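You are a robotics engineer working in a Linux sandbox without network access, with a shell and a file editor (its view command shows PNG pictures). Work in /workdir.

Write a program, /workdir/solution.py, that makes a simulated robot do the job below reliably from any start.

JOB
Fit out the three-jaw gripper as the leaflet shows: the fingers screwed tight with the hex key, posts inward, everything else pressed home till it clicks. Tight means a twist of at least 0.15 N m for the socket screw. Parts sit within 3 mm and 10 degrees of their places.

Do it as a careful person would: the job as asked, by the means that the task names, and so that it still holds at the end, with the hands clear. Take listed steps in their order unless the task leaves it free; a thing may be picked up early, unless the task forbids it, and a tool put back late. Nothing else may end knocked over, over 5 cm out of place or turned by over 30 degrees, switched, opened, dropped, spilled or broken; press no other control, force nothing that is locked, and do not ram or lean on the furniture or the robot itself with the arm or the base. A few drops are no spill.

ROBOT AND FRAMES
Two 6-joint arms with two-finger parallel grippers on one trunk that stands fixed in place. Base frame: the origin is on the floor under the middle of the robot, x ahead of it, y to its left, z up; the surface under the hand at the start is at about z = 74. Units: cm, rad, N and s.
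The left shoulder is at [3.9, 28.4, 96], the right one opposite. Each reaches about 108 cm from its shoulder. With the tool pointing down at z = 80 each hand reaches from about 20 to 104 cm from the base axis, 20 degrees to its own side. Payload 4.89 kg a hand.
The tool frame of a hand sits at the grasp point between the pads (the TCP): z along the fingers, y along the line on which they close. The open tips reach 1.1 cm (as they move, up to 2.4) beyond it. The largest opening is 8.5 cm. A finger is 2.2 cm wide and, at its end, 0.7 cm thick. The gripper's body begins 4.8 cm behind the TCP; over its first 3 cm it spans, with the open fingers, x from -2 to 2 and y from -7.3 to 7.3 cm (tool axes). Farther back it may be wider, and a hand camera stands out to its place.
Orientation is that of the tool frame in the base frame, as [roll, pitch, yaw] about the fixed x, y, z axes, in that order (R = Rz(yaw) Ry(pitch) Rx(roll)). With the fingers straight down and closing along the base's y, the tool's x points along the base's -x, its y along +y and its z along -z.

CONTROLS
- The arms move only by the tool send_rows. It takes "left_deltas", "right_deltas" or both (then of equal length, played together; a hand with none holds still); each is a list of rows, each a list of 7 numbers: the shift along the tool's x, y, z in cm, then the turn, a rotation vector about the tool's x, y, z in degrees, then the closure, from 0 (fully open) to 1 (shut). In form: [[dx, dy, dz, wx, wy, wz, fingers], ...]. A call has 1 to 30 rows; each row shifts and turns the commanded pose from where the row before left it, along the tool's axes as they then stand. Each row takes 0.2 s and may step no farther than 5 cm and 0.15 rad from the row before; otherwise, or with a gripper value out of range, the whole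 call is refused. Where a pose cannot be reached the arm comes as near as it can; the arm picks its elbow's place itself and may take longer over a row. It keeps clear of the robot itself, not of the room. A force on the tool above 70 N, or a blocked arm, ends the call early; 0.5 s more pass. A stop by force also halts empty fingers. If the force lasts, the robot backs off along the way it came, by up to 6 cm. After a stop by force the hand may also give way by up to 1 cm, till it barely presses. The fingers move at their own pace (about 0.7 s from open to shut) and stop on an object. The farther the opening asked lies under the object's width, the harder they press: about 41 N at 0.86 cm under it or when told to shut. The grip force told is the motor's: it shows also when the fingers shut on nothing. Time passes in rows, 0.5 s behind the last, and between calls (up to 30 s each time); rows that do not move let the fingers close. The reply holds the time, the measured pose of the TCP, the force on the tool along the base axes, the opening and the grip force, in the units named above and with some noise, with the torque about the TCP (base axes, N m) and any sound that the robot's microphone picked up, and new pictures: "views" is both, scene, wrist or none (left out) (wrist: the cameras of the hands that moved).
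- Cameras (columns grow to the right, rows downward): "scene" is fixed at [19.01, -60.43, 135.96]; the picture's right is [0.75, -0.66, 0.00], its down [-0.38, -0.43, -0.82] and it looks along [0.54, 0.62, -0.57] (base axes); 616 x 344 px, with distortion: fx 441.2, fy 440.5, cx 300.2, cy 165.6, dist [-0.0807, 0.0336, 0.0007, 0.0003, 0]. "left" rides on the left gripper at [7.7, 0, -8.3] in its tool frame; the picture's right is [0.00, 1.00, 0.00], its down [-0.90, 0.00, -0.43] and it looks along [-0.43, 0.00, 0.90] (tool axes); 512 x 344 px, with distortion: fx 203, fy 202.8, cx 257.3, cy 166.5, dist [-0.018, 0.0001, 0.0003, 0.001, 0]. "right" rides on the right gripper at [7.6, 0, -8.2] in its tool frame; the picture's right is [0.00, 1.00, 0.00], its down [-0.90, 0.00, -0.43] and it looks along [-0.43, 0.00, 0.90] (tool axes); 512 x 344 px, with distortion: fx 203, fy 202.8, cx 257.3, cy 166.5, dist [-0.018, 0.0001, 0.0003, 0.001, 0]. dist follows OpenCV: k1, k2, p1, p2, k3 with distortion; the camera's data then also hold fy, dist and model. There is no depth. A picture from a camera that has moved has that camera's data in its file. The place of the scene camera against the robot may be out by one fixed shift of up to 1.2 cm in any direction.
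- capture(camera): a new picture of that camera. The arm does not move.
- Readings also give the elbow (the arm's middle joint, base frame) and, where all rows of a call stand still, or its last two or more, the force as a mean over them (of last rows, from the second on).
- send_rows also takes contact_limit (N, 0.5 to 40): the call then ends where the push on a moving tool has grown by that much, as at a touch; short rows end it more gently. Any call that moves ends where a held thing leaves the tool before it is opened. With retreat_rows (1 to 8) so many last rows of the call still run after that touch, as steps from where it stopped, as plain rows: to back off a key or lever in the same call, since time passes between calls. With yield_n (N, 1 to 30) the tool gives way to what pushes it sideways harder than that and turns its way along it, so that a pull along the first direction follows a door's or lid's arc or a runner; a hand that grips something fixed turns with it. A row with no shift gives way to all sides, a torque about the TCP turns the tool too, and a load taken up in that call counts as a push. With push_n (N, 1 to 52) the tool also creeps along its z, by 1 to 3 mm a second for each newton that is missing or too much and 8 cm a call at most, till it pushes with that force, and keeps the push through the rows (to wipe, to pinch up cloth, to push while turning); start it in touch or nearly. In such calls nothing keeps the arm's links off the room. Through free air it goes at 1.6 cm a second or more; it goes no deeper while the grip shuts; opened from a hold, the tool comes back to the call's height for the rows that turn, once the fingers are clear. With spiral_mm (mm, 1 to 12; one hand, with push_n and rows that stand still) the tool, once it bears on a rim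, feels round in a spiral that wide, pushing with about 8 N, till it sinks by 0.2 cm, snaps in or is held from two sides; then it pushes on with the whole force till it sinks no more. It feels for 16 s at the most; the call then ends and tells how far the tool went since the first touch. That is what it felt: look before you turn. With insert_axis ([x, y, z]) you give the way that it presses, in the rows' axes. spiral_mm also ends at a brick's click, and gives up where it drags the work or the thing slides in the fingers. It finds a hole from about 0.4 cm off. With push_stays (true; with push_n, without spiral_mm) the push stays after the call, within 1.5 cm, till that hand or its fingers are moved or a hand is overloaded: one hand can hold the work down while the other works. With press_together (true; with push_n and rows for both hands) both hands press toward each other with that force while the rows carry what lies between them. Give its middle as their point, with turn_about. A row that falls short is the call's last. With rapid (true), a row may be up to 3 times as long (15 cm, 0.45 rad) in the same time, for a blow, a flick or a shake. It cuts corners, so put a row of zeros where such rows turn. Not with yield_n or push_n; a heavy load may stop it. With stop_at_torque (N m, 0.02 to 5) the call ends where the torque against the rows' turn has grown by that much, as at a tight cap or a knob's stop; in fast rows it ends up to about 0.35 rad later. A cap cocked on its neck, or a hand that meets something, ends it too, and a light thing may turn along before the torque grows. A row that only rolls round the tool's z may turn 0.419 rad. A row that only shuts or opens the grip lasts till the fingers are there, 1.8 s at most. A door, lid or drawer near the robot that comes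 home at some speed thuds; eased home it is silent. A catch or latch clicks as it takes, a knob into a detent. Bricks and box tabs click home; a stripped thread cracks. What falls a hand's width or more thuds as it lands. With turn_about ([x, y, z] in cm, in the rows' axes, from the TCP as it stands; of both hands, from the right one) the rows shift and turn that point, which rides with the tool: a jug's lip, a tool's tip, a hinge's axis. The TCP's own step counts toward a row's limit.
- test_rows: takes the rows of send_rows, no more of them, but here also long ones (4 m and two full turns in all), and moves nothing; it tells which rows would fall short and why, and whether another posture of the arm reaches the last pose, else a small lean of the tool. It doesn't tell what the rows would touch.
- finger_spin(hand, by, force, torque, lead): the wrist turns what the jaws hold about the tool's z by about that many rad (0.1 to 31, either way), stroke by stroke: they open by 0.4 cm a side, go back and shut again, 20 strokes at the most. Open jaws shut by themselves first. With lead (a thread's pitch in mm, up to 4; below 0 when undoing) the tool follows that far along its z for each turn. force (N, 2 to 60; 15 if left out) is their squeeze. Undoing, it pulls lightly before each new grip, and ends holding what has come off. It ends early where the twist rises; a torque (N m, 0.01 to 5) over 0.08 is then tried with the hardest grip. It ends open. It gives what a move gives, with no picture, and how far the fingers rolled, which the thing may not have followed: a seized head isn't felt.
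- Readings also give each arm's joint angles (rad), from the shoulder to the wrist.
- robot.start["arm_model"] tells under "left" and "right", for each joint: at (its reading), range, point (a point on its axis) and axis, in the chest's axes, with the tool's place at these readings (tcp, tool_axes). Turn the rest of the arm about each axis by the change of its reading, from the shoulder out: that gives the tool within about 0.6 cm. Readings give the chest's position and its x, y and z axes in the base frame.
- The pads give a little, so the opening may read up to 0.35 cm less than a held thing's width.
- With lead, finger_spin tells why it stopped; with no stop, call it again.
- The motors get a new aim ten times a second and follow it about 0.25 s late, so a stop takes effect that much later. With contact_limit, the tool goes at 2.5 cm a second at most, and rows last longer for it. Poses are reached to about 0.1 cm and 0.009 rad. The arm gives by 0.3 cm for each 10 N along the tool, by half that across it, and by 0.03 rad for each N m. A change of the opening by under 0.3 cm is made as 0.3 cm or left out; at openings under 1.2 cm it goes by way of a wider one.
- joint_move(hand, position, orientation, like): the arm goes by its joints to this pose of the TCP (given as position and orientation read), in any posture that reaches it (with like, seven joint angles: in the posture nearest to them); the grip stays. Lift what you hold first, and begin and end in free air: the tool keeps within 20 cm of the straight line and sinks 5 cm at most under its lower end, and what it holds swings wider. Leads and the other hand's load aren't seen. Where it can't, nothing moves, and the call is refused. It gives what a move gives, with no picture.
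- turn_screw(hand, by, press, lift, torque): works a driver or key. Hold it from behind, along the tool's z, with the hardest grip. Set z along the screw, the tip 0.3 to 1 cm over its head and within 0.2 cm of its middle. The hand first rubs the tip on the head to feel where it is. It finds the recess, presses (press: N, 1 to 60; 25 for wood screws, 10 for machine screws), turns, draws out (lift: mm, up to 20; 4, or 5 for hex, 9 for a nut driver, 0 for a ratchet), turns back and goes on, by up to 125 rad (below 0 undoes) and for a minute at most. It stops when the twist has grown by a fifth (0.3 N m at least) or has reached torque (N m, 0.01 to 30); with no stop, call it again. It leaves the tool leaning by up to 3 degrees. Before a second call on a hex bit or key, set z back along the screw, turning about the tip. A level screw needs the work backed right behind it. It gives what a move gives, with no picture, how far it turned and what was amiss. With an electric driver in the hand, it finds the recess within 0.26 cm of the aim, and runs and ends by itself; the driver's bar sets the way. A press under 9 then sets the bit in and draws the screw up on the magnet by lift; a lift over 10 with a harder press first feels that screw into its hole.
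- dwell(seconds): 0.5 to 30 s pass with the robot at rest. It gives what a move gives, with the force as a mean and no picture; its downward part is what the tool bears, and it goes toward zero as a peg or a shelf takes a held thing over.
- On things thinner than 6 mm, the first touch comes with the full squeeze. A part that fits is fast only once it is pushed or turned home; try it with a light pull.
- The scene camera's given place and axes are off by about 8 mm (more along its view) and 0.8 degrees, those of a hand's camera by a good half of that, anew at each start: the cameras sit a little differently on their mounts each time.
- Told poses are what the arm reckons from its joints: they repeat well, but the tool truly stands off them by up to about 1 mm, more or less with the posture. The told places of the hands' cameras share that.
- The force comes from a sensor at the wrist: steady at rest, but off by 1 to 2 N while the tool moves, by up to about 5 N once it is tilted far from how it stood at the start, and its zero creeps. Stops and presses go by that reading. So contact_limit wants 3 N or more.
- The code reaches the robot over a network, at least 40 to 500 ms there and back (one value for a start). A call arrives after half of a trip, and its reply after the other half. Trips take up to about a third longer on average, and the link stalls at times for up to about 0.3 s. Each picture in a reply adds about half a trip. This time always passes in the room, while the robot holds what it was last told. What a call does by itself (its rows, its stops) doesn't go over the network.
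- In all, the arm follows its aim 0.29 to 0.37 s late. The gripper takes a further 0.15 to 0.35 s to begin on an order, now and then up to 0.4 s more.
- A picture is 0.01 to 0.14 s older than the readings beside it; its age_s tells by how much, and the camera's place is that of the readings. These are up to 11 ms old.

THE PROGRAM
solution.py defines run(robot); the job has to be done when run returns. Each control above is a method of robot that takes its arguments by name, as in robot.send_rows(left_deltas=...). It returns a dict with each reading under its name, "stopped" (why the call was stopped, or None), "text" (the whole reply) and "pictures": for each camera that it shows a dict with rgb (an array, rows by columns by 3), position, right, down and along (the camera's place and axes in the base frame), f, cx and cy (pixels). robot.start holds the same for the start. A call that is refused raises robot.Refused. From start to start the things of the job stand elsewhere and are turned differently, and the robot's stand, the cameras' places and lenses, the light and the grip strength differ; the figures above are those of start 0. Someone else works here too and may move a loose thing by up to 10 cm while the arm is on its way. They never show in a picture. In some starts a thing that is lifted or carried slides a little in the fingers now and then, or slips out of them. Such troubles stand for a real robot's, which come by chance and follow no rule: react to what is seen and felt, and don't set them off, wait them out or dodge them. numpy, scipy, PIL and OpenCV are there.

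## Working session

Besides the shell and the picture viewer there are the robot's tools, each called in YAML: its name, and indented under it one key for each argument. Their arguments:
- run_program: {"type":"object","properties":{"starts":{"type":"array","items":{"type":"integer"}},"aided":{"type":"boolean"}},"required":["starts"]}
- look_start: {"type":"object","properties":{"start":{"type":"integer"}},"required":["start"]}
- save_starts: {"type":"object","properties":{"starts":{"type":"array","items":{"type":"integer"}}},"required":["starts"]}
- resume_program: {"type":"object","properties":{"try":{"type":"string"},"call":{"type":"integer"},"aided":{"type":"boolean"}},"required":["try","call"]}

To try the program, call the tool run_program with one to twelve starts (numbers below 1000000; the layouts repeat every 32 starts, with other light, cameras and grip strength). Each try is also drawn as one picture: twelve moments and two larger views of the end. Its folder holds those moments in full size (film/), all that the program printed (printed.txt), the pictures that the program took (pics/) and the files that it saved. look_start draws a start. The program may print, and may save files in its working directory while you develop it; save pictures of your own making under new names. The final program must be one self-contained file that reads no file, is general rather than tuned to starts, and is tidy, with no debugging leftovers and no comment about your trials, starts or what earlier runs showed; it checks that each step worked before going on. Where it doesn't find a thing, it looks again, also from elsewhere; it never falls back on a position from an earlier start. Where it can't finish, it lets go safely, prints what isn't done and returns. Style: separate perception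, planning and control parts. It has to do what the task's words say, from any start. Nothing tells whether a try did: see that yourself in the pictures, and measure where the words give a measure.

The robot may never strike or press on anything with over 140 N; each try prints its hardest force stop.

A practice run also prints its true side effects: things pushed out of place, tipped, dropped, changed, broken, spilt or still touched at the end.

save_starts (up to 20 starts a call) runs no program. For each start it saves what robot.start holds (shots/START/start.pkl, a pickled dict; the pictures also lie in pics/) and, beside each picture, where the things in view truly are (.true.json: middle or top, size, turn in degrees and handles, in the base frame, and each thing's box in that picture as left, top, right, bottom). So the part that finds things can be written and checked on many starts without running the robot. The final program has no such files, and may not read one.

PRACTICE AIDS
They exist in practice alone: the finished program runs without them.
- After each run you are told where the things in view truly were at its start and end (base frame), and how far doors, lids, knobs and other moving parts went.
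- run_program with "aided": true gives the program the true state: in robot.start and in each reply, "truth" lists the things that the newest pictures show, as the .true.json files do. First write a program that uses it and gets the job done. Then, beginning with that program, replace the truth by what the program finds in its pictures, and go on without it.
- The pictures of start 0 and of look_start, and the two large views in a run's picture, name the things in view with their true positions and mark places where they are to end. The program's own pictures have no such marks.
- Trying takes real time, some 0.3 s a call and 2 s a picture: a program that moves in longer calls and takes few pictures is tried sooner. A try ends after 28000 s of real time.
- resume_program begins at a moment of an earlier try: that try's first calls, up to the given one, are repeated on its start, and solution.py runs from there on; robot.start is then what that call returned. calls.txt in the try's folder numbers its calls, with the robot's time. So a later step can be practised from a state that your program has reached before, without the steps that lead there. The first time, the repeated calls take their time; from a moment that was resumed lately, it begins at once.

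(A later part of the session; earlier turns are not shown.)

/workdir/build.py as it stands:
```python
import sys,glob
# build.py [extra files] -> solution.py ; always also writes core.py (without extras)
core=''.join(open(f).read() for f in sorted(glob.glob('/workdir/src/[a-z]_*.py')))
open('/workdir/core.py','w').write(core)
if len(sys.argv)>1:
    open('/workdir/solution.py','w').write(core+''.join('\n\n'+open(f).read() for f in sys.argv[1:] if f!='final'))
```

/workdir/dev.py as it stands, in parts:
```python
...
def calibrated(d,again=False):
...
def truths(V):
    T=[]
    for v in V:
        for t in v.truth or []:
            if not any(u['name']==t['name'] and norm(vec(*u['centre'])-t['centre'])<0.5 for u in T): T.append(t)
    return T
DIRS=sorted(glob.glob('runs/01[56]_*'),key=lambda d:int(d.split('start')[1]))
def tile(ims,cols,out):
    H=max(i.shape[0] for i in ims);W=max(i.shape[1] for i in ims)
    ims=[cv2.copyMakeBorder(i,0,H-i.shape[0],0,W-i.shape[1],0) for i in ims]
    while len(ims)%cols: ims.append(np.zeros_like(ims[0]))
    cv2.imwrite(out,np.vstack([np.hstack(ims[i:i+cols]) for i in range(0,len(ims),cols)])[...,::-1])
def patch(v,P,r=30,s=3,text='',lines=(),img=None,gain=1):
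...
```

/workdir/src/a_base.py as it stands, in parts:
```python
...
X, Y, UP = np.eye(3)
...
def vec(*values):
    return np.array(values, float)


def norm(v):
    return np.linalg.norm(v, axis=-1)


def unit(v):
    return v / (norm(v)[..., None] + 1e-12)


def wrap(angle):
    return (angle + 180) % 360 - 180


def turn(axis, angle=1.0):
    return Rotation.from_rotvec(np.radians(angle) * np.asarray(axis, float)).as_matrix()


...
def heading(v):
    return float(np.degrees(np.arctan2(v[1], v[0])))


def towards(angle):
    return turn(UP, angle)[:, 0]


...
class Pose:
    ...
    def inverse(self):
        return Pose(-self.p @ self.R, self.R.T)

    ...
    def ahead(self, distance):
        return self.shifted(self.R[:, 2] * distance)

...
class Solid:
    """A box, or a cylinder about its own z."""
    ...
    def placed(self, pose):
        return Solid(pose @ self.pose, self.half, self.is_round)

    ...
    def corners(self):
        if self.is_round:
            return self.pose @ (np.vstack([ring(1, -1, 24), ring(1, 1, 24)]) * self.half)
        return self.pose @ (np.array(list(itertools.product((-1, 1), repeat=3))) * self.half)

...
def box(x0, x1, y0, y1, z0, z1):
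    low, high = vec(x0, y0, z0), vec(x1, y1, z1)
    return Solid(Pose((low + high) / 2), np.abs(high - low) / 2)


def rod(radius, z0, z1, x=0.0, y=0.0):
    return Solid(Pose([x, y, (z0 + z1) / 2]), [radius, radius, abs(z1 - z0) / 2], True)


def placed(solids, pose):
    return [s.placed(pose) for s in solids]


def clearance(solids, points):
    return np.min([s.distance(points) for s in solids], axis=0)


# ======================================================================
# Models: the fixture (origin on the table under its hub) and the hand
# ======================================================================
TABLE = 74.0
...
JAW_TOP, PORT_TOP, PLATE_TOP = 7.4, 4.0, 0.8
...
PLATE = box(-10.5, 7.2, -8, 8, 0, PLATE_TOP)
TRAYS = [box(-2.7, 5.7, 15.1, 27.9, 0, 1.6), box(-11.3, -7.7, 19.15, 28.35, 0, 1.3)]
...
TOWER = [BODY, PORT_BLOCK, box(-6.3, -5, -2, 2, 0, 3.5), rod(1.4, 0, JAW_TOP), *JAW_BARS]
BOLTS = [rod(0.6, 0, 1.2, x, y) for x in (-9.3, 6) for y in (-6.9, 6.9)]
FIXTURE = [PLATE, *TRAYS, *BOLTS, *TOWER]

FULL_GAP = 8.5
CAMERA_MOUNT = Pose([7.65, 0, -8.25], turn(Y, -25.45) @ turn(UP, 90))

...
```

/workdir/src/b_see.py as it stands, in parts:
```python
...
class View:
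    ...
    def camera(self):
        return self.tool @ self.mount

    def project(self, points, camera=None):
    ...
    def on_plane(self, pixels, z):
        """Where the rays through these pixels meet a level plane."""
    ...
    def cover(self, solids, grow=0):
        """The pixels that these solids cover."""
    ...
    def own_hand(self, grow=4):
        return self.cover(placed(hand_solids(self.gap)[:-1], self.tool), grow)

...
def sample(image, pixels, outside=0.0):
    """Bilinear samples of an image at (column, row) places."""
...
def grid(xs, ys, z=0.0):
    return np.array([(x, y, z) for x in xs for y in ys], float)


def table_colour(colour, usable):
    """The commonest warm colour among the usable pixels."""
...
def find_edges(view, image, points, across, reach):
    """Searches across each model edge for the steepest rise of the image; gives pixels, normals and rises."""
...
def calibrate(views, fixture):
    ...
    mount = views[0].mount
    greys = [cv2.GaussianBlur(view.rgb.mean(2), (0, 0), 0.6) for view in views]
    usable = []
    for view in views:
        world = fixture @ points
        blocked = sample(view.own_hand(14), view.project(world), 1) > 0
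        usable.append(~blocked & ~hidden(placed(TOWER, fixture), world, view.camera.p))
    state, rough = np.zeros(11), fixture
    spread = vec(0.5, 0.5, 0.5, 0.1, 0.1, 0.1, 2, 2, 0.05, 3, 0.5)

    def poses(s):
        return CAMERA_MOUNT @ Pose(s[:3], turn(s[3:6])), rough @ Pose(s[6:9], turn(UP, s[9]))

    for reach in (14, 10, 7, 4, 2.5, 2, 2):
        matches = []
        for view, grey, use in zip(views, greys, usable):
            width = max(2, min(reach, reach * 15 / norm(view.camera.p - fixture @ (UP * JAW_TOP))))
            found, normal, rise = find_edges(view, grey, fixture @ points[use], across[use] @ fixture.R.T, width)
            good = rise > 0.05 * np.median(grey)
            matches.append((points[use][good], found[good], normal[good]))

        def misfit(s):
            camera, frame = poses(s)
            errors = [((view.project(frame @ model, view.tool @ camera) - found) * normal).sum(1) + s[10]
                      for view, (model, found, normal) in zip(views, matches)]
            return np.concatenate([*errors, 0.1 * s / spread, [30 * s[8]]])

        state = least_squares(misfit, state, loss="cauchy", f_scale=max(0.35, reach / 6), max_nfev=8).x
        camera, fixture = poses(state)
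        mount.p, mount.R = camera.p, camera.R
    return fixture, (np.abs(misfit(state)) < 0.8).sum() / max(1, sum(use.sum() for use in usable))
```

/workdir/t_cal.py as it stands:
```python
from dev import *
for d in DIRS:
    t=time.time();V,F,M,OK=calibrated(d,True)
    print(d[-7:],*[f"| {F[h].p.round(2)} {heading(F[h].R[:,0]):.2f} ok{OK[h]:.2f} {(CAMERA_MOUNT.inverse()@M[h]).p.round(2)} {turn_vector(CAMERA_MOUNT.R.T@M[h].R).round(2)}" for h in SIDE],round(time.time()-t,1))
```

View /workdir/v/m.png

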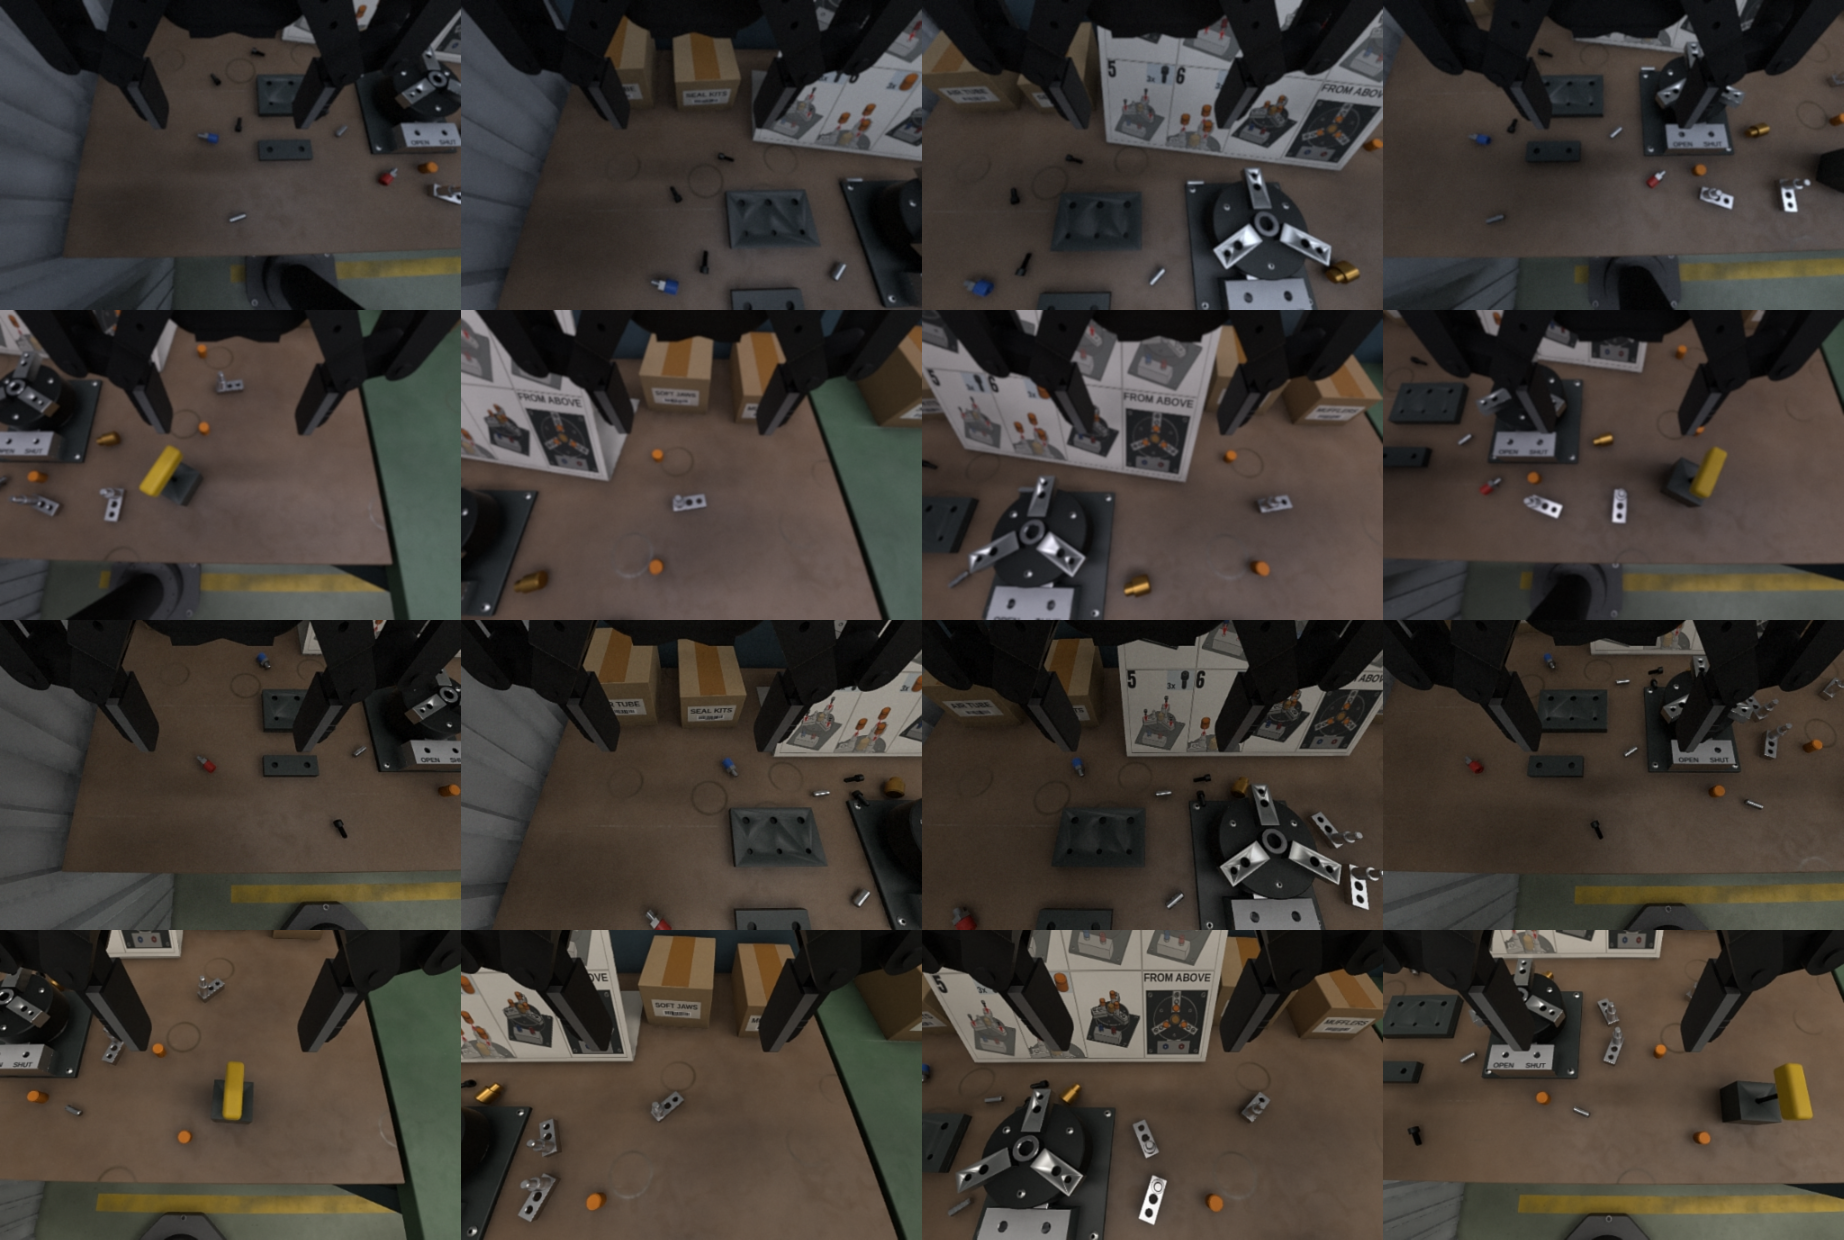

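```bash
cd /workdir && python3 - <<'E'
s=open('src/a_base.py').read()
s=s.replace("# Models: the fixture (origin on the table under its hub) and the hand","# Models: the fixture (origin on the table under its hub), the parts and the hand")
s=s.replace('''FULL_GAP = 8.5
''','''TRAY_HOLES = [rod(0.7, 1.5, 1.6, 1.5 + x, 21.5 + y) for x in (-2.2, 2.2) for y in (-4.2, 0, 4.2)] + [
    rod(0.7, 1.2, 1.3, -9.5, 23.75 + y) for y in (-2.76, 2.76)]


@dataclass(eq=False)
class Kind:
    """A part's shape about its middle, with z up as it is mounted."""
    name: str
    pieces: list            # (solid, material) pairs
    lies: bool              # whether it comes lying on its side

    @property
    def solids(self):
        return [solid for solid, _ in self.pieces]

    @property
    def half_length(self):
        return max(s.pose.p[2] + s.half[2] for s in self.solids)

    def radius(self, z):
        return np.max([s.half[0] * (np.abs(z - s.pose.p[2]) <= s.half[2] + 1e-6) for s in self.solids], axis=0)


def coupling(colour):
    return Kind(colour + " coupling", [(rod(0.5, -1.8, -0.6), "steel"), (rod(0.8, -0.6, 0.2), "steel"),
                                       (rod(0.8, 0.2, 1.8), colour)], True)


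POST, SCREW_HOLE, BAR_TOP = -1.7, 1.6, -1.15
BLUE, RED = coupling("blue"), coupling("red")
PUSHER = Kind("pusher", [(rod(0.8, -1.7, -0.5), "amber"), (rod(1.2, -0.5, 1.7), "amber")], True)
PIN = Kind("pin", [(rod(0.5, -1.35, 1.35), "steel")], True)
SCREW = Kind("screw", [(rod(0.39, -1.45, 0.65), "black"), (rod(0.65, 0.65, 1.45), "black")], True)
PAD = Kind("pad", [(rod(0.9, -0.95, 0.95), "amber")], False)
FINGER = Kind("finger", [(box(-2.6, 2.6, -1, 1, -2.3, BAR_TOP), "steel"),
                         (rod(0.55, BAR_TOP - 0.01, BAR_TOP), "black"),
                         (rod(0.45, BAR_TOP - 0.01, BAR_TOP, SCREW_HOLE), "black"),
                         (rod(0.8, BAR_TOP, 1.1, POST), "steel"), (rod(0.5, 1.1, 2.3, POST), "steel")], False)
KEY = Kind("key", [(box(-3.15, 3.15, -0.95, 0.95, 3.4, 5), "yellow")], False)
KEY_SHAFT, KEY_HOLDER = rod(0.35, -5, 3.4), box(-2.8, 2.8, -2.8, 2.8, -5.5, -1)

FULL_GAP = 8.5
''')
open('src/a_base.py','w').write(s)
E
cat >> src/b_see.py <<'E'


@dataclass(eq=False)
class Part:
    kind: Kind
    pose: Pose
    quality: float = 0.0
    looks: list = field(default_factory=list)

    @property
    def solids(self):
        return placed(self.kind.solids + ([KEY_SHAFT] if self.kind is KEY else []), self.pose)

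    @property
    def axis(self):
        return self.pose.R[:, 2]


def plan_view(views, images, points):
    """The mean of what the views show at these points, and the weight behind it; NaN pixels do not count."""
    total, weight = np.zeros(points.shape[:-1]), np.zeros(points.shape[:-1])
    for view, image in zip(views, images):
        ray = view.camera.p - points
        seen = sample(image, view.project(points), np.nan)
        w = np.isfinite(seen) * (25 * ray[..., 2] / (ray ** 2).sum(-1)) ** 3
        total += w * np.nan_to_num(seen)
        weight += w
    return total / (weight + 1e-6), weight


class Bench:
    """What stands fast: the fixture, the table's edges, the leaflet, and what has been mounted so far."""

    def __init__(self, fixtures, views):
        self.fixtures = fixtures
        self.frame = Pose(np.mean([f.p for f in fixtures.values()], axis=0), fixtures["left"].R)
        self.mounted, self.parts, self.holder = [], [], []
        bare, paper = [], []
        for view in views:
            colour, free = view.colour(1.0), ~view.own_hand() & ~view.cover(placed(FIXTURE, self.frame))
            near = norm(self.frame.local(view.ground()) / vec(20, 45, 1)) < 1
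            light, warmth, green = np.moveaxis(colour - table_colour(colour, free & near), -1, 0)
            bare.append(np.where(free, (np.abs(warmth) < 0.14) & (np.abs(green) < 0.05), np.nan))
            paper.append(np.where(free, (warmth < -0.15) & (light > 0.25), np.nan))
        self.front = -self.table_end(views, bare, -X, 15, np.arange(-35, 36, 2.0))
        self.back = self.table_end(views, bare, X, 10, np.r_[26:42:1.0, -42:-26:1.0], share=0.7)
        self.left = self.table_end(views, bare, Y, 35, np.arange(-10, 16, 1.0))
        self.right = -self.table_end(views, bare, -Y, 35, np.arange(-15, 11, 1.0))
        self.leaflet = self.find_leaflet(views, paper)

    def table_end(self, views, bare, way, start, across, share=0.5):
        """How far the bare table goes from the hub in one direction."""
        steps = np.arange(start, 80, 0.5)
        points = steps[:, None, None] * way + across[:, None] * np.cross(UP, way)
        seen = plan_view(views, bare, self.frame @ points)[0].mean(1)
        return steps[np.argmax(ndimage.maximum_filter1d(seen, 5, origin=-2) < share)]

    def find_leaflet(self, views, paper):
        """The leaflet as a leaning slab on a foot, placed by the white rim along its lower edge."""
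        def contrast(poses, inside, outside):
            points = np.array([pose @ np.vstack([inside, outside]) for pose in poses])
            seen = plan_view(views, paper, self.frame @ points)[0]
            return poses[np.argmax(seen[:, :len(inside)].mean(1) - seen[:, len(inside):].mean(1))]

        along = np.arange(-15, 16, 1.5)
        edge = contrast([Pose([x, 0, 0], turn(UP, yaw)) for x in np.arange(9, 30, 0.25) for yaw in range(-16, 17)],
                        grid([0.3, 0.7], along), grid([-0.3, -1], along))
        edge = contrast([edge @ Pose([0, y, 0]) for y in np.arange(-12, 12.1, 0.5)],
                        grid([0.3, 0.7], [-20.5, -19, -17, 17, 19, 20.5]), grid([0.3, 0.7], [-25, -23, -22, 22, 23, 25]))
        slab = box(0, 33, -21.5, 21.5, -0.8, 0.3).placed(Pose(R=turn(Y, -55)))
        return placed([slab, box(-0.2, 20, -22, 22, 0, 0.6)], self.frame @ edge)

    def floor(self, points):
        """The height of what a part would lie on: the table, the base plate or a tray."""
        local = self.frame.local(points)
        height = np.zeros(local.shape[:-1])
        for solid in (PLATE, *TRAYS):
            over = (np.abs(local - solid.pose.p) < solid.half)[..., :2].all(-1)
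            height[over] = 2 * solid.half[2]
        return TABLE + height

    def near_fixture(self, point, margin=2.0):
        return clearance(FIXTURE, self.frame.local(point)) < margin

    def room(self):
        """The table, the wall at its left, the stores behind, and the robot's own trunk."""
        return [*placed([box(self.front, 80, self.right, self.left, -10, 0),
                         box(-90, 80, self.left + 1.5, self.left + 20, -10, 150),
                         box(self.back, 80, self.right, self.left, 0, 13),
                         box(self.back + 13, 80, self.right, self.left, 0, 60)], self.frame),
                *self.leaflet, box(-20, 13, -30, 30, 0, 105)]

    def obstacles(self, but=None):
        things = [part for part in self.mounted + self.parts if part is not but]
        return [*self.room(), *placed(FIXTURE, self.frame), *self.holder, *(s for t in things for s in t.solids)]


def smooth_over(image, weight, sigma):
    """A blur that draws only on the weighted pixels."""
    size = image.shape[1::-1]
    stack = cv2.resize(np.dstack([image * weight[..., None], weight]).astype(np.float32), None,
                       fx=0.25, fy=0.25, interpolation=cv2.INTER_AREA)
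    stack = cv2.GaussianBlur(stack, (0, 0), sigma / 4) + 0.01 * cv2.GaussianBlur(stack, (0, 0), sigma)
    stack = cv2.resize(stack, size)
    return stack[..., :-1] / (stack[..., -1:] + 1e-6)


def ramp(value, none, full):
    return np.clip((value - none) / (full - none), 0, 1)


class Look:
    """A view turned into maps of how much each pixel looks like each material, NaN where it cannot tell."""

    def __init__(self, view, bench):
        self.view, frame = view, bench.fixtures[view.hand]
        colour = view.colour(0.6)
        ground = frame.local(view.ground())
        scale = view.focal[0] / (view.camera.p[2] - TABLE)
        low = placed([PLATE, *TRAYS], frame)
        lids = [Solid(s.pose.ahead(s.half[2]), s.half * vec(1, 1, 0)) for s in low]
        on_table = ((ground[..., 0] > bench.front + 0.7) & (ground[..., 0] < bench.back - 0.5)
                    & (ground[..., 1] > bench.right + 1.5) & (ground[..., 1] < bench.left - 1.5))
        self.clear = ~view.own_hand() & ~view.cover(bench.leaflet, 2)
        tall = placed(TOWER, frame) + [s for part in bench.mounted for s in part.solids]
        free = self.clear & on_table & ~view.cover(tall, 2)
        table = free & ~view.cover(low, 2)
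        plate = free & view.cover(lids, 2) & ~view.cover(placed(BOLTS + TRAY_HOLES, frame), 1)
        plate &= ~ndimage.binary_dilation(view.cover(low) & ~view.cover(lids))

        usual = table_colour(colour, table)
        off = np.abs(colour - usual)
        plain = table & (off[..., 1] < 0.16) & (off[..., 2] < 0.06)
        for _ in range(2):
            base = smooth_over(colour, plain, 2.2 * scale)
            off = np.abs(colour - base)
            plain = table & (off[..., 0] < 0.3) & (off[..., 1] < 0.09) & (off[..., 2] < 0.05)
        light, warmth, green = np.moveaxis(colour - np.where(table[..., None], base, usual), -1, 0)
        dark, pale = ramp(light, -0.3, -1.1), ramp(warmth, -0.04, -0.3) * ramp(light, -0.7, -0.35)
        if plate.sum() > 50:
            shade = self.plate_shade(colour[..., 0], plate & view.cover(lids), frame, scale)
            dark = np.where(plate, ramp(shade, -0.04, -0.4), dark)
            pale = np.where(plate, ramp(shade, 0.15, 0.7) * ramp(warmth, -0.12, -0.25), pale)
        tinted = np.maximum(ramp(warmth, -0.6, -0.9), ramp(np.abs(green), 0.1, 0.2))
        yellow = ramp(green, 0.1, 0.5)
        self.warmth = warmth
        self.maps = {name: np.where(where, value, np.nan).astype(np.float32) for name, value, where in (
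            ("black", dark * (1 - ramp(warmth, 0.15, 0.4)) * (1 - tinted), table | plate),
            ("steel", pale * (1 - tinted), table | plate),
            ("blue", ramp(warmth, -0.45, -1.1), free),
            ("red", ramp(green, -0.05, -0.35), free),
            ("amber", ramp(warmth, 0.08, 0.6) * ramp(green, 0.0, 0.05), free),
            ("yellow", yellow * ramp(green - 0.3 * warmth, -0.02, 0.05), self.clear))}

    def plate_shade(self, light, plate, frame, scale):
        """Brightness against the bare plate, which darkens toward the foot of the gripper's body."""
        points = frame.local(self.view.on_plane(np.argwhere(plate)[:, ::-1], TABLE + PLATE_TOP))
        shadow = np.zeros_like(light)
        shadow[plate] = np.exp(-np.maximum(clearance(TOWER[:2], points), 0) / 1.2)
        plain, depth = plate, 0.0
        for _ in range(4):
            smooth = smooth_over(np.dstack([light, shadow]), plain, 2 * scale)
            a, b = light - smooth[..., 0], shadow - smooth[..., 1]
            depth = np.clip((a * b)[plain].sum() / ((b * b)[plain].sum() + 1), -1.5, 0)
            shade = a - depth * b
            plain = plate & (np.abs(shade) < max(0.12, np.quantile(np.abs(shade[plate]), 0.7)))
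        return shade

    def without(self, solids, materials):
        """Takes what these solids cover out of some maps."""
        covered = self.view.cover(solids, 2)
        for name in materials:
            self.maps[name][covered] = np.nan


class Outline:
    """Scores poses of a part by how well its outline covers its materials in one look."""
    FINE = 3

    def __init__(self, look, kind, near):
        self.view, self.camera, self.kind = look.view, look.view.camera, kind
        self.corners = [solid.corners() for solid in kind.solids]
        self.splits = np.cumsum([len(c) for c in self.corners])[:-1]
        self.corners = np.vstack(self.corners)
        self.middles = np.array([solid.pose.p for solid in kind.solids])
        reach = norm(self.corners).max() + 1.2
        pixels = self.view.project(near + reach * unit(np.array(list(itertools.product((-1, 0, 1), repeat=3)))))
        self.low = np.clip(np.floor(pixels.min(0)), 0, vec(*self.view.shape[::-1]) - 4).astype(int)
        high = np.clip(np.ceil(pixels.max(0)), self.low + 4, self.view.shape[::-1]).astype(int)
        window = np.s_[self.low[1]:high[1], self.low[0]:high[0]]
        self.scores, self.known = {}, {}
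        for name in {material for _, material in kind.pieces}:
            image = look.maps[name][window]
            self.scores[name], self.known[name] = (
                cv2.resize(layer.astype(np.float32), None, fx=self.FINE, fy=self.FINE)
                for layer in (np.nan_to_num(2 * image - 1), np.isfinite(image)))
        self.pixel_area = (self.camera.local(near)[2] / self.view.focal[0] / self.FINE) ** 2

    def total(self, pose, layers):
        """The sum of the layers, each over its material's part of the outline, in square cm."""
        pixels = (self.view.project(pose @ self.corners, self.camera) - self.low + 0.5) * self.FINE - 0.5
        hulls = np.split(np.round(pixels * 16).astype(np.int32), self.splits)
        middles = pose @ self.middles
        names = list(layers)
        labels = np.zeros(layers[names[0]].shape, np.uint8)
        for i in np.argsort(3 * middles[:, 2] - norm(middles - self.camera.p) * self.kind.lies):
            cv2.fillConvexPoly(labels, cv2.convexHull(hulls[i]), 1 + names.index(self.kind.pieces[i][1]), shift=4)
        return sum(float(layers[name][labels == 1 + i].sum()) for i, name in enumerate(names)) * self.pixel_area


def climb(score, start, steps, rounds):
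    """Maximises a score by steps along each axis that are halved when none helps."""
    best, top = np.array(start, float), score(np.array(start, float))
    for halving in range(rounds):
        for _ in range(8):
            before = top
            for move in np.diag(steps) / 2 ** halving:
                for sign in (1, -1):
                    value = score(best + sign * move)
                    if value > top:
                        best, top = best + sign * move, value
                        break
            if top == before:
                break
    return best, top


def resting(kind, bench, x, y, yaw, lift=0.0, tilt=0.0):
    """The pose in which a part comes to rest there; a lying part's head points along yaw."""
    if not kind.lies:
        above = 5.5 if kind is KEY else kind.half_length
        return Pose([x, y, bench.floor(vec(x, y, 0)) + above + lift], turn(UP, yaw))
    along = np.linspace(-1, 1, 21) * kind.half_length
    radius = kind.radius(along)
    props = bench.floor(vec(x, y, 0) + along[:, None] * towards(yaw)) + radius
    slopes = np.linspace(-0.7, 0.7, 71)
    heights = (props - slopes[:, None] * along).max(1)
    i = np.argmin(heights + slopes * np.average(along, weights=radius ** 2))
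    tilt += np.degrees(np.arctan(slopes[i]))
    return Pose([x, y, heights[i] + lift], turn(UP, yaw) @ turn(Y, 90 - tilt))


def fit_part(kind, near, looks, bench, yaws=range(0, 360, 20)):
    """The resting pose near a point that fits the looks best, and how well, from -1 to 1."""
    outlines = [Outline(look, kind, near) for look in looks]
    shown = [o.total(resting(kind, bench, *near[:2], 0), o.known) / o.pixel_area ** 0.25 for o in outlines]
    order = [i for i in np.argsort(shown)[::-1][:6] if shown[i] > 0]
    outlines = [outlines[i] for i in order]

    def score(state, count=6):
        pose = resting(kind, bench, *state)
        return sum(o.total(pose, o.scores) for o in outlines[:count])

    if kind is PAD:
        yaws = [0]
    rough = lambda state: score(state, 3)
    starts = sorted(([*near[:2], yaw] for yaw in yaws), key=rough)[-2:]
    if len(yaws) > 1:
        starts += [[*start[:2], start[2] + 180] for start in starts[-1:]]
    state = max((climb(rough, start, [0.4, 0.4, 12], 2)[0] for start in starts), key=score)
    state, top = climb(score, state, [0.16, 0.16, 4], 4)
    if kind.lies and len(outlines) > 2 and bench.near_fixture(near):
        loose = lambda s: score(s) - 0.1 * len(outlines) * (abs(s[3]) + abs(s[4]) / 40)
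        state, top = climb(loose, [*state, 0, 0], [0.16, 0.16, 4, 0.2, 8], 3)
    pose = resting(kind, bench, *state)
    known = sum(o.total(pose, o.known) for o in outlines)
    return Part(kind, pose, top / (known + 1.0), [looks[i] for i in order])


def warmth_of(part):
    """How much warmer than the table a part's warmest fifth is: more for the pads than for brass."""
    values = [look.warmth[look.view.cover(part.solids) & (look.maps["amber"] > 0.9)] for look in part.looks]
    return np.quantile(np.concatenate([*values, [0]]), 0.8)


def spots(material, height, looks, bench, count):
    """The places where the looks together show most of a material."""
    xs, ys = np.arange(bench.front, bench.back, 0.25), np.arange(bench.right, bench.left, 0.25)
    points = bench.frame @ grid(xs, ys).reshape(len(xs), len(ys), 3)
    points[..., 2] = bench.floor(points) + height
    seen, weight = plan_view([look.view for look in looks], [look.maps[material] for look in looks], points)
    seen = ndimage.gaussian_filter(seen * weight / (weight + 0.15), 2.2)
    found = []
    while len(found) < count and seen.max() > 0.2:
        peak = points[np.unravel_index(seen.argmax(), seen.shape)]
        blob = (norm(points - peak) < 3) & (seen > 0.5 * seen.max())
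        pieces = ndimage.label(blob)[0]
        blob = pieces == pieces.flat[seen.argmax()]
        found.append(np.average(points[blob], axis=0, weights=seen[blob]))
        seen[ndimage.binary_dilation(blob, iterations=3)] = 0
    return found


def find_parts(looks, bench, wanted):
    """Finds up to the wanted number of each kind, the plainest kinds first; each find hides its pixels."""
    parts = []
    for kinds, material, height in (([KEY], "yellow", 10), ([BLUE], "blue", 0.9), ([RED], "red", 0.9),
                                    ([PAD, PUSHER], "amber", 1.2), ([FINGER], "steel", 1.2),
                                    ([PIN], "steel", 0.6), ([SCREW], "black", 0.55)):
        for look in looks:
            look.without(bench.holder, ("black", "steel"))
        count = sum(wanted.get(kind, 0) for kind in kinds)
        fits = []
        for near in spots(material, height, looks, bench, count + 4) if count else []:
            tries = [fit_part(kind, near, looks, bench) for kind in kinds]
            fits.append(tries[0] if len(tries) == 1 or warmth_of(tries[0]) > 0.95 else tries[1])
        for part in sorted(fits, key=lambda part: -part.quality):
            enough = sum(p.kind is part.kind for p in parts) >= wanted.get(part.kind, 0)
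            taken = any(norm(p.pose.p - part.pose.p) < 1.0 for p in parts)
            if part.quality > LEAST_QUALITY and not enough and not taken:
                parts.append(part)
                if part.kind is KEY:
                    bench.holder = [KEY_HOLDER.placed(part.pose)]
                for look in looks:
                    look.without(part.solids, {FINGER: ["black", "steel"], PIN: ["black"], SCREW: [],
                                               KEY: ["black", "steel", "amber"]}.get(part.kind, ["black", "steel"]))
    return parts


LEAST_QUALITY = 0.1
E
python3 - <<'E'
s=open('/workdir/src/b_see.py').read()
old=s[s.index("    for reach in (14, 10, 7, 4, 2.5, 2, 2):"):s.index("        def misfit(s):")]
new='''    for reach, farthest in ((14, 22), (10, 22), (6, 22), (3, 22), (5, 60), (3.5, 60), (2.5, 60), (2, 60), (2, 60)):
        matches = []
        for view, grey, use in zip(views, greys, usable):
            found, normal, rise = find_edges(view, grey, fixture @ points[use], across[use] @ fixture.R.T, reach)
            good = (rise > 0.05 * np.median(grey)) & (norm(view.camera.p - fixture @ (UP * JAW_TOP)) < farthest)
            matches.append((points[use][good], found[good], normal[good]))

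'''
s=s.replace(old,new)
s=s.replace("return np.concatenate([*errors, 0.1 * s / spread, [30 * s[8]]])","return np.concatenate([*errors, np.tile(0.1 * s / spread, 4), np.tile(3 * s[8], 100)])")
s=s.replace("spread = vec(0.5, 0.5, 0.5, 0.1, 0.1, 0.1, 2, 2, 0.05, 3, 0.5)","spread = vec(0.5, 0.5, 0.5, 0.3, 0.3, 0.3, 2, 2, 0.05, 3, 0.5)")
s=s.replace("return fixture, (np.abs(misfit(state)) < 0.8).sum() / max(1, sum(use.sum() for use in usable))","fitting = np.abs(misfit(state)[:sum(len(model) for model, _, _ in matches)]) < 0.8\n    return fixture, fitting.sum() / max(1, sum(use.sum() for use in usable))")
open('/workdir/src/b_see.py','w').write(s)
E
python3 build.py; python3 t_cal.py | cut -c1-200
cat > t_det.py <<'E'
from dev import *
WANT={KEY:1,BLUE:1,RED:1,PUSHER:1,PAD:3,FINGER:3,PIN:3,SCREW:3}
NAME={'key':KEY,'blue':BLUE,'red':RED,'pusher':PUSHER,'pad':PAD,'finger':FINGER,'pin':PIN,'screw':SCREW}
def kind_of(t):
    w=t['name'].split(); return NAME.get(w[-1]) or (NAME.get(w[0]) if w[-1]=='coupling' else None)
def err(p,T):
    t=min([t for t in T if kind_of(t) is p.kind],key=lambda t:norm(vec(*t['centre'])-p.pose.p))
    e=p.pose.p-t['centre']; y=wrap(heading(-p.axis if p.kind.lies else p.pose.R[:,0])-t['yaw'])
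    if p.kind in (PIN,KEY): y=wrap(2*y)/2
    if p.kind is PAD: y=0
    return e,y,t
def setup(d):
    V,F,M,OK=calibrated(d); S=[v for v in V if v.tag=='survey']; B=Bench(F,S)
    return V,B,[Look(v,B) for v in V if v.tag in('survey','calib')]
if __name__=='__main__':
  for d in DIRS:
    if sys.argv[1:] and d.split('start')[1] not in sys.argv[1:]: continue
    t0=time.time(); V,B,L=setup(d); T=truths(V); t1=time.time()
    P=find_parts(L,B,WANT); le=B.frame.inverse()@B.leaflet[1].pose
    print(d[-7:],B.front,B.back,B.left,B.right,le.p.round(1),round(heading(le.R[:,0])),'t %.1f %.1f'%(t1-t0,time.time()-t1),len(P),' '.join(f'{p.kind.name[:3]}{p.quality:.2f}' for p in P))
    for p in P:
        e,y,t=err(p,T)
        if norm(e)>0.2 or abs(y)>6: print('     ',p.kind.name,B.frame.local(p.pose.p).round(1),'q%.2f'%p.quality,e.round(2),round(y),t['tilt'],round(np.degrees(np.arccos(p.axis[2]))))
E
python3 t_det.py 0 4 6 7
```

```text
_start0 | [72.48 -2.96 74.  ] 0.10 ok0.90 [-0.3  -0.39 -1.06] [-0.47 -0.08  0.18] | [72.53 -2.97 74.  ] -0.16 ok0.90 [ 0.05 -0.02 -1.23] [-0.26 -0.2   0.28] 0.9
_start4 | [52.61 -2.98 74.  ] 0.11 ok0.88 [ 0.2   0.23 -0.67] [ 0.45 -0.2   0.57] | [52.52 -2.96 74.  ] -0.11 ok0.88 [ 0.27 -0.07 -0.81] [ 0.58  0.29 -0.49] 0.8
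_start6 | [52.43  2.01 74.  ] -0.08 ok0.92 [ 0.2   0.14 -0.41] [-0.14 -0.11 -0.03] | [52.46  1.98 74.  ] 0.00 ok0.95 [ 0.48  0.04 -0.87] [ 0.55 -0.44 -0.41] 0.8
_start7 | [47.49  1.99 74.  ] -0.03 ok0.92 [-0.07  0.1   0.02] [-0.37 -0.18 -0.07] | [47.49  1.94 74.  ] -0.06 ok0.91 [-0.13 -0.03 -0.14] [-0.16  0.43  0.41] 0.8
_start8 | [57.49 -3.01 74.  ] 0.14 ok0.91 [-0.01 -0.49 -0.08] [-0.26 -0.07 -0.28] | [57.52 -2.99 74.  ] -0.09 ok0.88 [-0.39  0.21 -1.04] [-0.4  -0.35  0.57] 0.8
_start9 | [47.55 -2.91 74.  ] 0.16 ok0.92 [ 0.27  0.19 -0.67] [-0.15 -0.36 -0.5 ] | [47.47 -2.92 74.  ] 0.03 ok0.89 [-0.14 -0.46  0.37] [-0.39 -0.34  0.03] 0.8
start10 | [52.46  2.11 74.  ] 0.06 ok0.90 [0.2  0.15 0.9 ] [-0.55  0.21  0.36] | [52.45  1.94 74.  ] -0.03 ok0.87 [ 0.13  0.   -1.26] [ 0.02 -0.13  0.  ] 0.8
start12 | [62.51 -2.96 74.  ] -0.00 ok0.94 [ 0.16 -0.23 -0.78] [ 0.04  0.36 -0.09] | [62.46 -3.01 74.  ] -0.06 ok0.96 [-0.04 -0.02 -0.78] [-0.07  0.9   0.17] 0.8
start15 | [52.45  2.05 74.  ] 0.09 ok0.92 [0.09 0.39 0.69] [ 0.15 -0.05 -0.48] | [52.53  2.   74.  ] 0.07 ok0.92 [-0.08 -0.46 -0.86] [-0.13 -0.03  0.16] 0.8
start16 | [52.53  2.   74.  ] 0.10 ok0.96 [ 0.23  0.16 -0.31] [-0.   -0.18  0.46] | [52.47  1.97 74.  ] -0.18 ok0.94 [ 0.1  -0.2   0.89] [-0.02  0.05  0.03] 0.8
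start18 | [77.48 11.98 74.  ] 0.01 ok0.91 [-0.17  0.46  0.37] [-0.1  -0.05 -0.17] | [77.57 11.9  74.  ] -0.09 ok0.90 [-0.36  0.05  1.38] [-0.08  0.43 -0.36] 0.8
start19 | [52.5  -3.01 74.  ] -0.06 ok0.92 [-0.53 -0.34 -0.8 ] [-0.19  0.44  0.1 ] | [52.5  -2.91 74.  ] 0.01 ok0.89 [-0.14 -0.37  0.75] [-0.13  0.53  0.5 ] 0.8
start20 | [52.52  2.04 74.  ] 0.12 ok0.92 [ 0.15 -0.17  0.97] [-0.42  0.35 -0.32] | [52.54  2.09 74.  ] 0.13 ok0.91 [ 0.43 -0.6   0.6 ] [-0.14  0.21  0.16] 0.9
start21 | [52.53  2.05 74.  ] -0.00 ok0.94 [ 0.11  0.18 -0.83] [-0.06  0.44  0.01] | [52.48  2.08 74.  ] -0.13 ok0.92 [0.03 0.04 0.4 ] [-0.31 -0.08 -0.29] 0.9
start29 | [47.48  2.07 74.  ] 0.07 ok0.92 [ 0.15  0.08 -0.74] [-0.05 -0.53 -0.09] | [47.49  2.   74.  ] -0.15 ok0.96 [ 0.15  0.02 -1.03] [-0.03  0.26  0.11] 0.9
_start0 -26.5 25.0 60.0 -60.5 [27.9 -0.6  0.3] -9 t 1.6 3.6 15 key0.74 blu0.45 red0.53 pad0.86 pad0.82 pad0.79 fin0.33 fin0.19 fin0.14 pin0.37 pin0.26 pin0.17 scr0.35 scr0.29 scr0.26
      pad [ -5.8 -20.    1. ] q0.86 [-1.88 11.61  0.05] 0 0 0
      pin [11.2 31.7  0.5] q0.37 [0.15 0.14 0.  ] -4 90 90
      pin [-8.1  7.3  1.4] q0.17 [-0.3  -0.07  0.1 ] -1 90 90
      screw [ 5.8 32.7  0.6] q0.29 [-0.06  0.09  0.06] -58 81 83
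_start4 -26.5 25.0 60.0 -60.5 [22.4 -0.6  0.3] -9 t 1.5 3.2 15 key0.56 blu0.55 red0.35 pad0.96 pad0.71 pad0.68 fin0.24 fin0.18 fin0.13 pin0.35 pin0.33 pin0.32 scr0.33 scr0.32 scr0.26
      pad [ -6.2 -12.5   0.9] q0.96 [  7.06 -11.5    0.05] 0 0 0
      finger [  5.3 -34.2   2.3] q0.24 [ 0.14 -0.3   0.  ] 2 0 0
      pin [7.2 6.3 1.4] q0.33 [ 0.16 -0.03  0.13] 10 90 62
      screw [ 5.6 36.   0.6] q0.33 [0.04 0.07 0.06] -59 81 83
_start6 -26.5 25.5 60.0 -60.5 [26.4  1.   0.3] 0 t 1.5 3.3 14 key0.60 red0.55 pad0.81 pad0.79 pad0.74 fin0.28 fin0.26 fin0.11 pin0.60 pin0.38 pin0.33 scr0.73 scr0.70 scr0.65
      pad [14.8 33.9  0.9] q0.81 [ 4.83 49.    0.05] 0 0 0
      screw [0.1 7.3 0.9] q0.73 [ 0.15 -0.59 -0.44] 163 81 67
      screw [-8.1 -6.3  1.4] q0.70 [0.22 0.18 0.06] 12 81 83
      screw [-5.5  3.3  1.2] q0.65 [-5.5  -4.55 -0.14] 86 81 83
_start7 -27.0 25.0 60.0 -60.5 [26.9  0.9  0.3] 5 t 1.5 3.8 12 key0.64 blu0.45 red0.25 pad0.82 pad0.79 pad0.78 pin0.45 pin0.44 pin0.36 scr0.47 scr0.42 scr0.25
      pad [-18.8  23.5   0.9] q0.79 [-4.53 34.52  0.05] 0 0 0
      pin [  2.  -26.1   0.5] q0.45 [  0.27 -14.08   0.  ] 20 90 90
      pin [  3.4 -25.7   0.5] q0.44 [  1.66 -13.63   0.  ] 18 90 90
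      pin [-20.7  -0.6   0.5] q0.36 [-18.38  -9.12  -0.6 ] -14 58 90
      screw [-16.6  -6.1   0.6] q0.47 [0.05 0.04 0.06] -60 81 83
      screw [ 12.2 -15.9   0.6] q0.42 [-0.03  0.04  0.06] 61 81 83
```

```bash
cd /workdir && cat > t_map.py <<'E'
from t_det import *
def show(l):
    m=l.maps; o=np.zeros(l.view.shape+(3,),'f4')+60
    for k,c in dict(black=(-60,195,-60),steel=(195,195,195),blue=(-60,-60,195),red=(195,-60,-60),amber=(195,80,-60),yellow=(195,195,-60)).items(): o+=np.nan_to_num(m[k])[...,None]*vec(*c)
    o[np.isnan(m['black'])]*=vec(.5,.2,.9)
    return np.clip(o,0,255)
if __name__=='__main__':
  ims=[]
  for a in sys.argv[1:]:
    s,ii=a.split(':'); d=[d for d in DIRS if d.endswith('start'+s)][0]; V,B,L=setup(d)
    for i in ii.split(','):
        l=L[int(i)]; ims+=[np.clip(l.view.rgb*1.4,0,255).astype('u1')[::-1,::-1],show(l).astype('u1')[::-1,::-1]]
  tile([cv2.resize(i,None,fx=.95,fy=.95,interpolation=cv2.INTER_AREA) for i in ims],4,'v/m.png')
E
python3 t_map.py 6:4,7,8,12 7:1,5 29:8,14
```

```text
(no output)
```

View /workdir/v/m.png

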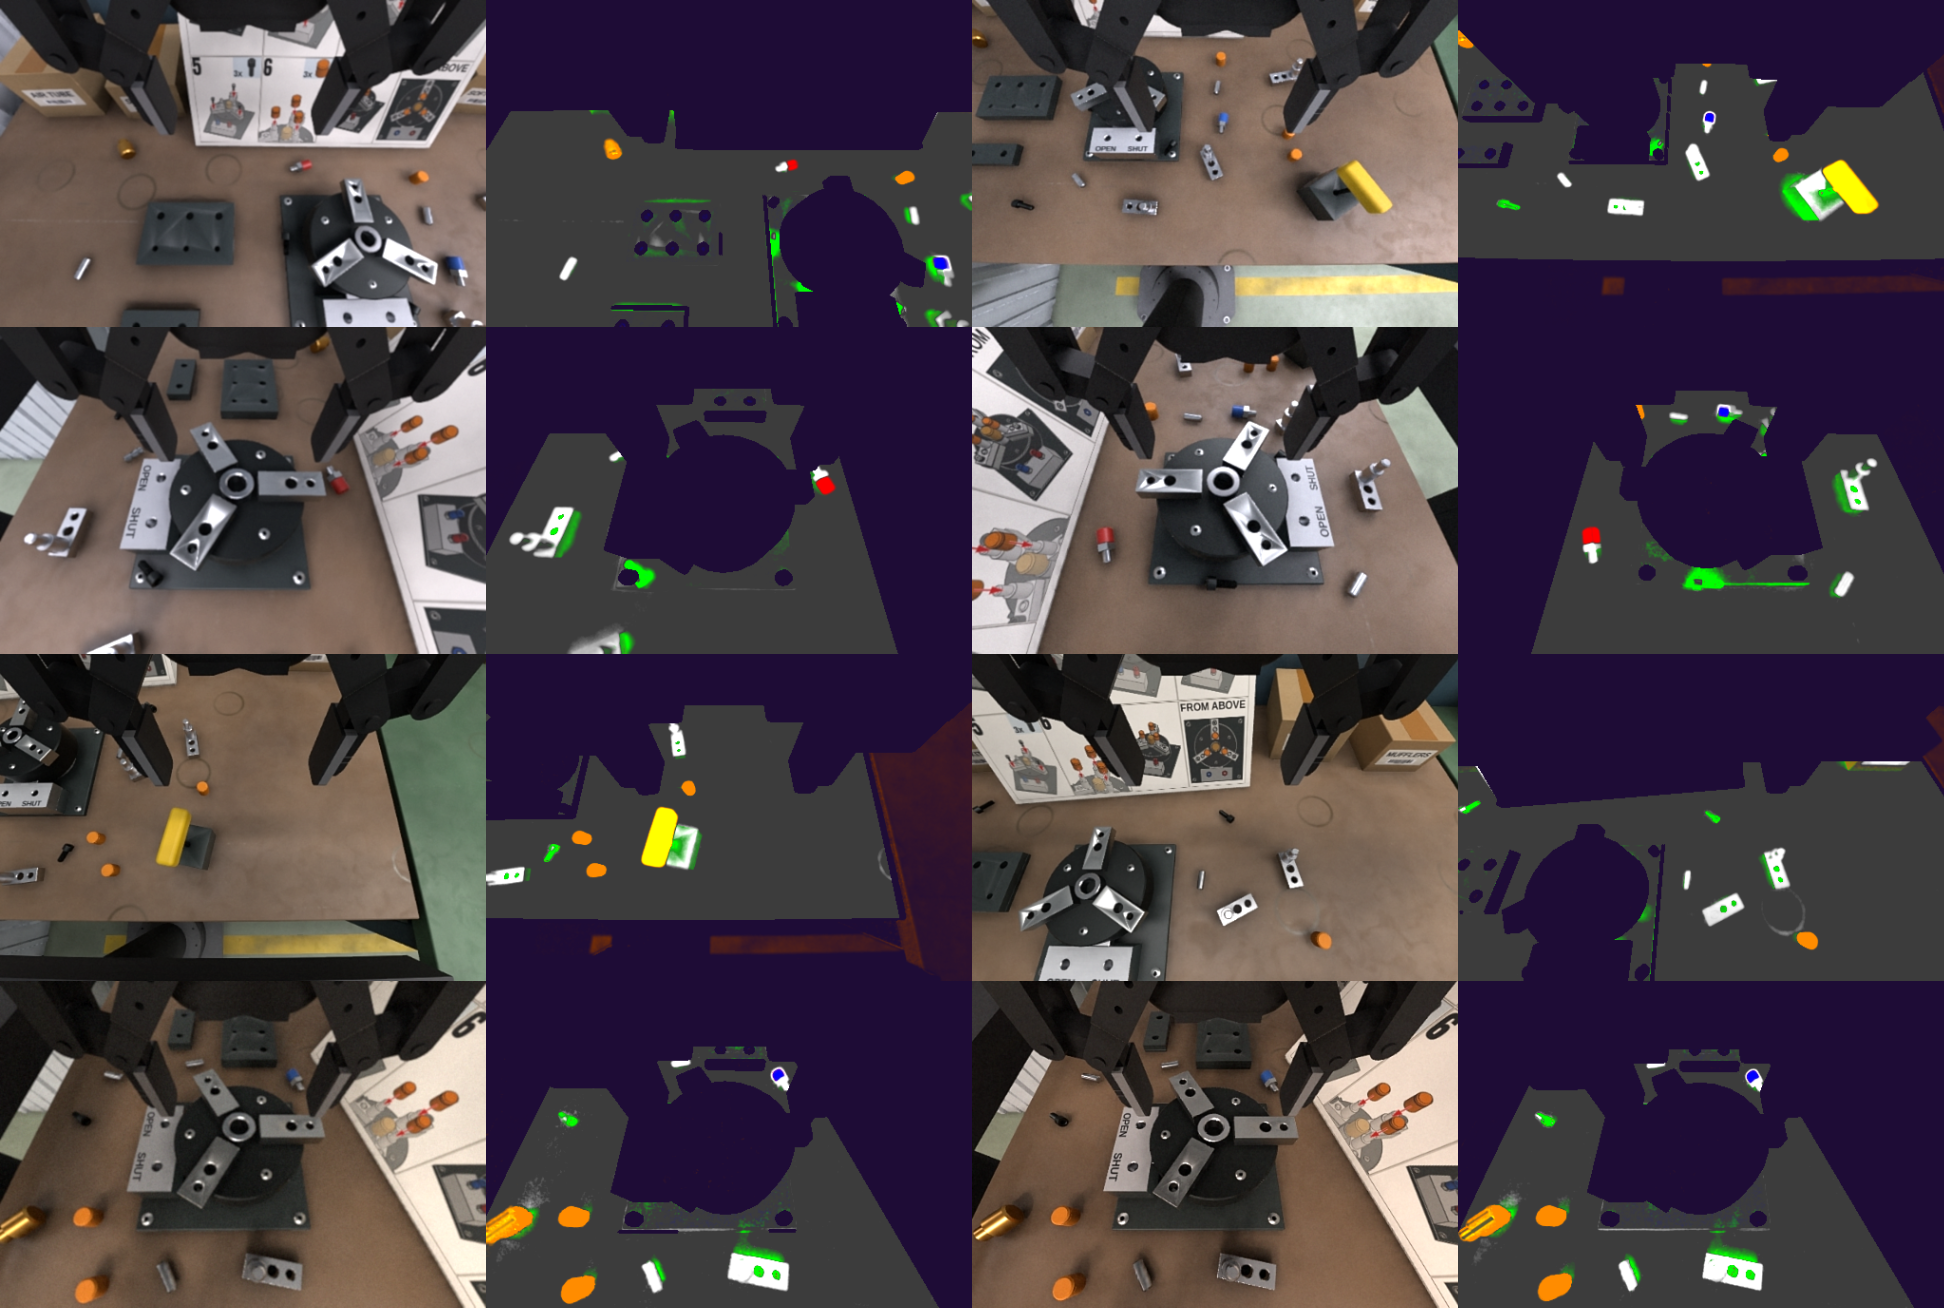

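```bash
cd /workdir && cat > t_ov.py <<'E'
from t_map import *
s=sys.argv[1]; d=[d for d in DIRS if d.endswith('start'+s)][0]; V,B,L=setup(d); S={l:show(l) for l in L}
P=find_parts(L,B,WANT); ims=[]
for p in P:
    if sys.argv[2:] and p.kind.name.split()[0] not in sys.argv[2:]: continue
    row=[]
    for l in p.looks:
        r=(norm(np.vstack([s.corners() for s in p.kind.solids])).max()+1)*203/l.view.camera.local(p.pose.p)[2]; o=Outline(l,p.kind,p.pose.p)
        row.append(patch(l.view,p.pose.p,r=r,s=75/r,img=S[l],lines=[(p.solids,(255,0,255))],text=f'{p.kind.name[:4]} {l.view.tag[0]}{l.view.i} {o.total(p.pose,o.scores):.1f}/{o.total(p.pose,o.known):.1f}'))
    ims+=row+[row[0]*0]*(6-len(row))
tile(ims,12,'v/m.png')
E
python3 t_ov.py 6 finger pin screw red pad key
```

```text
(no output)
```

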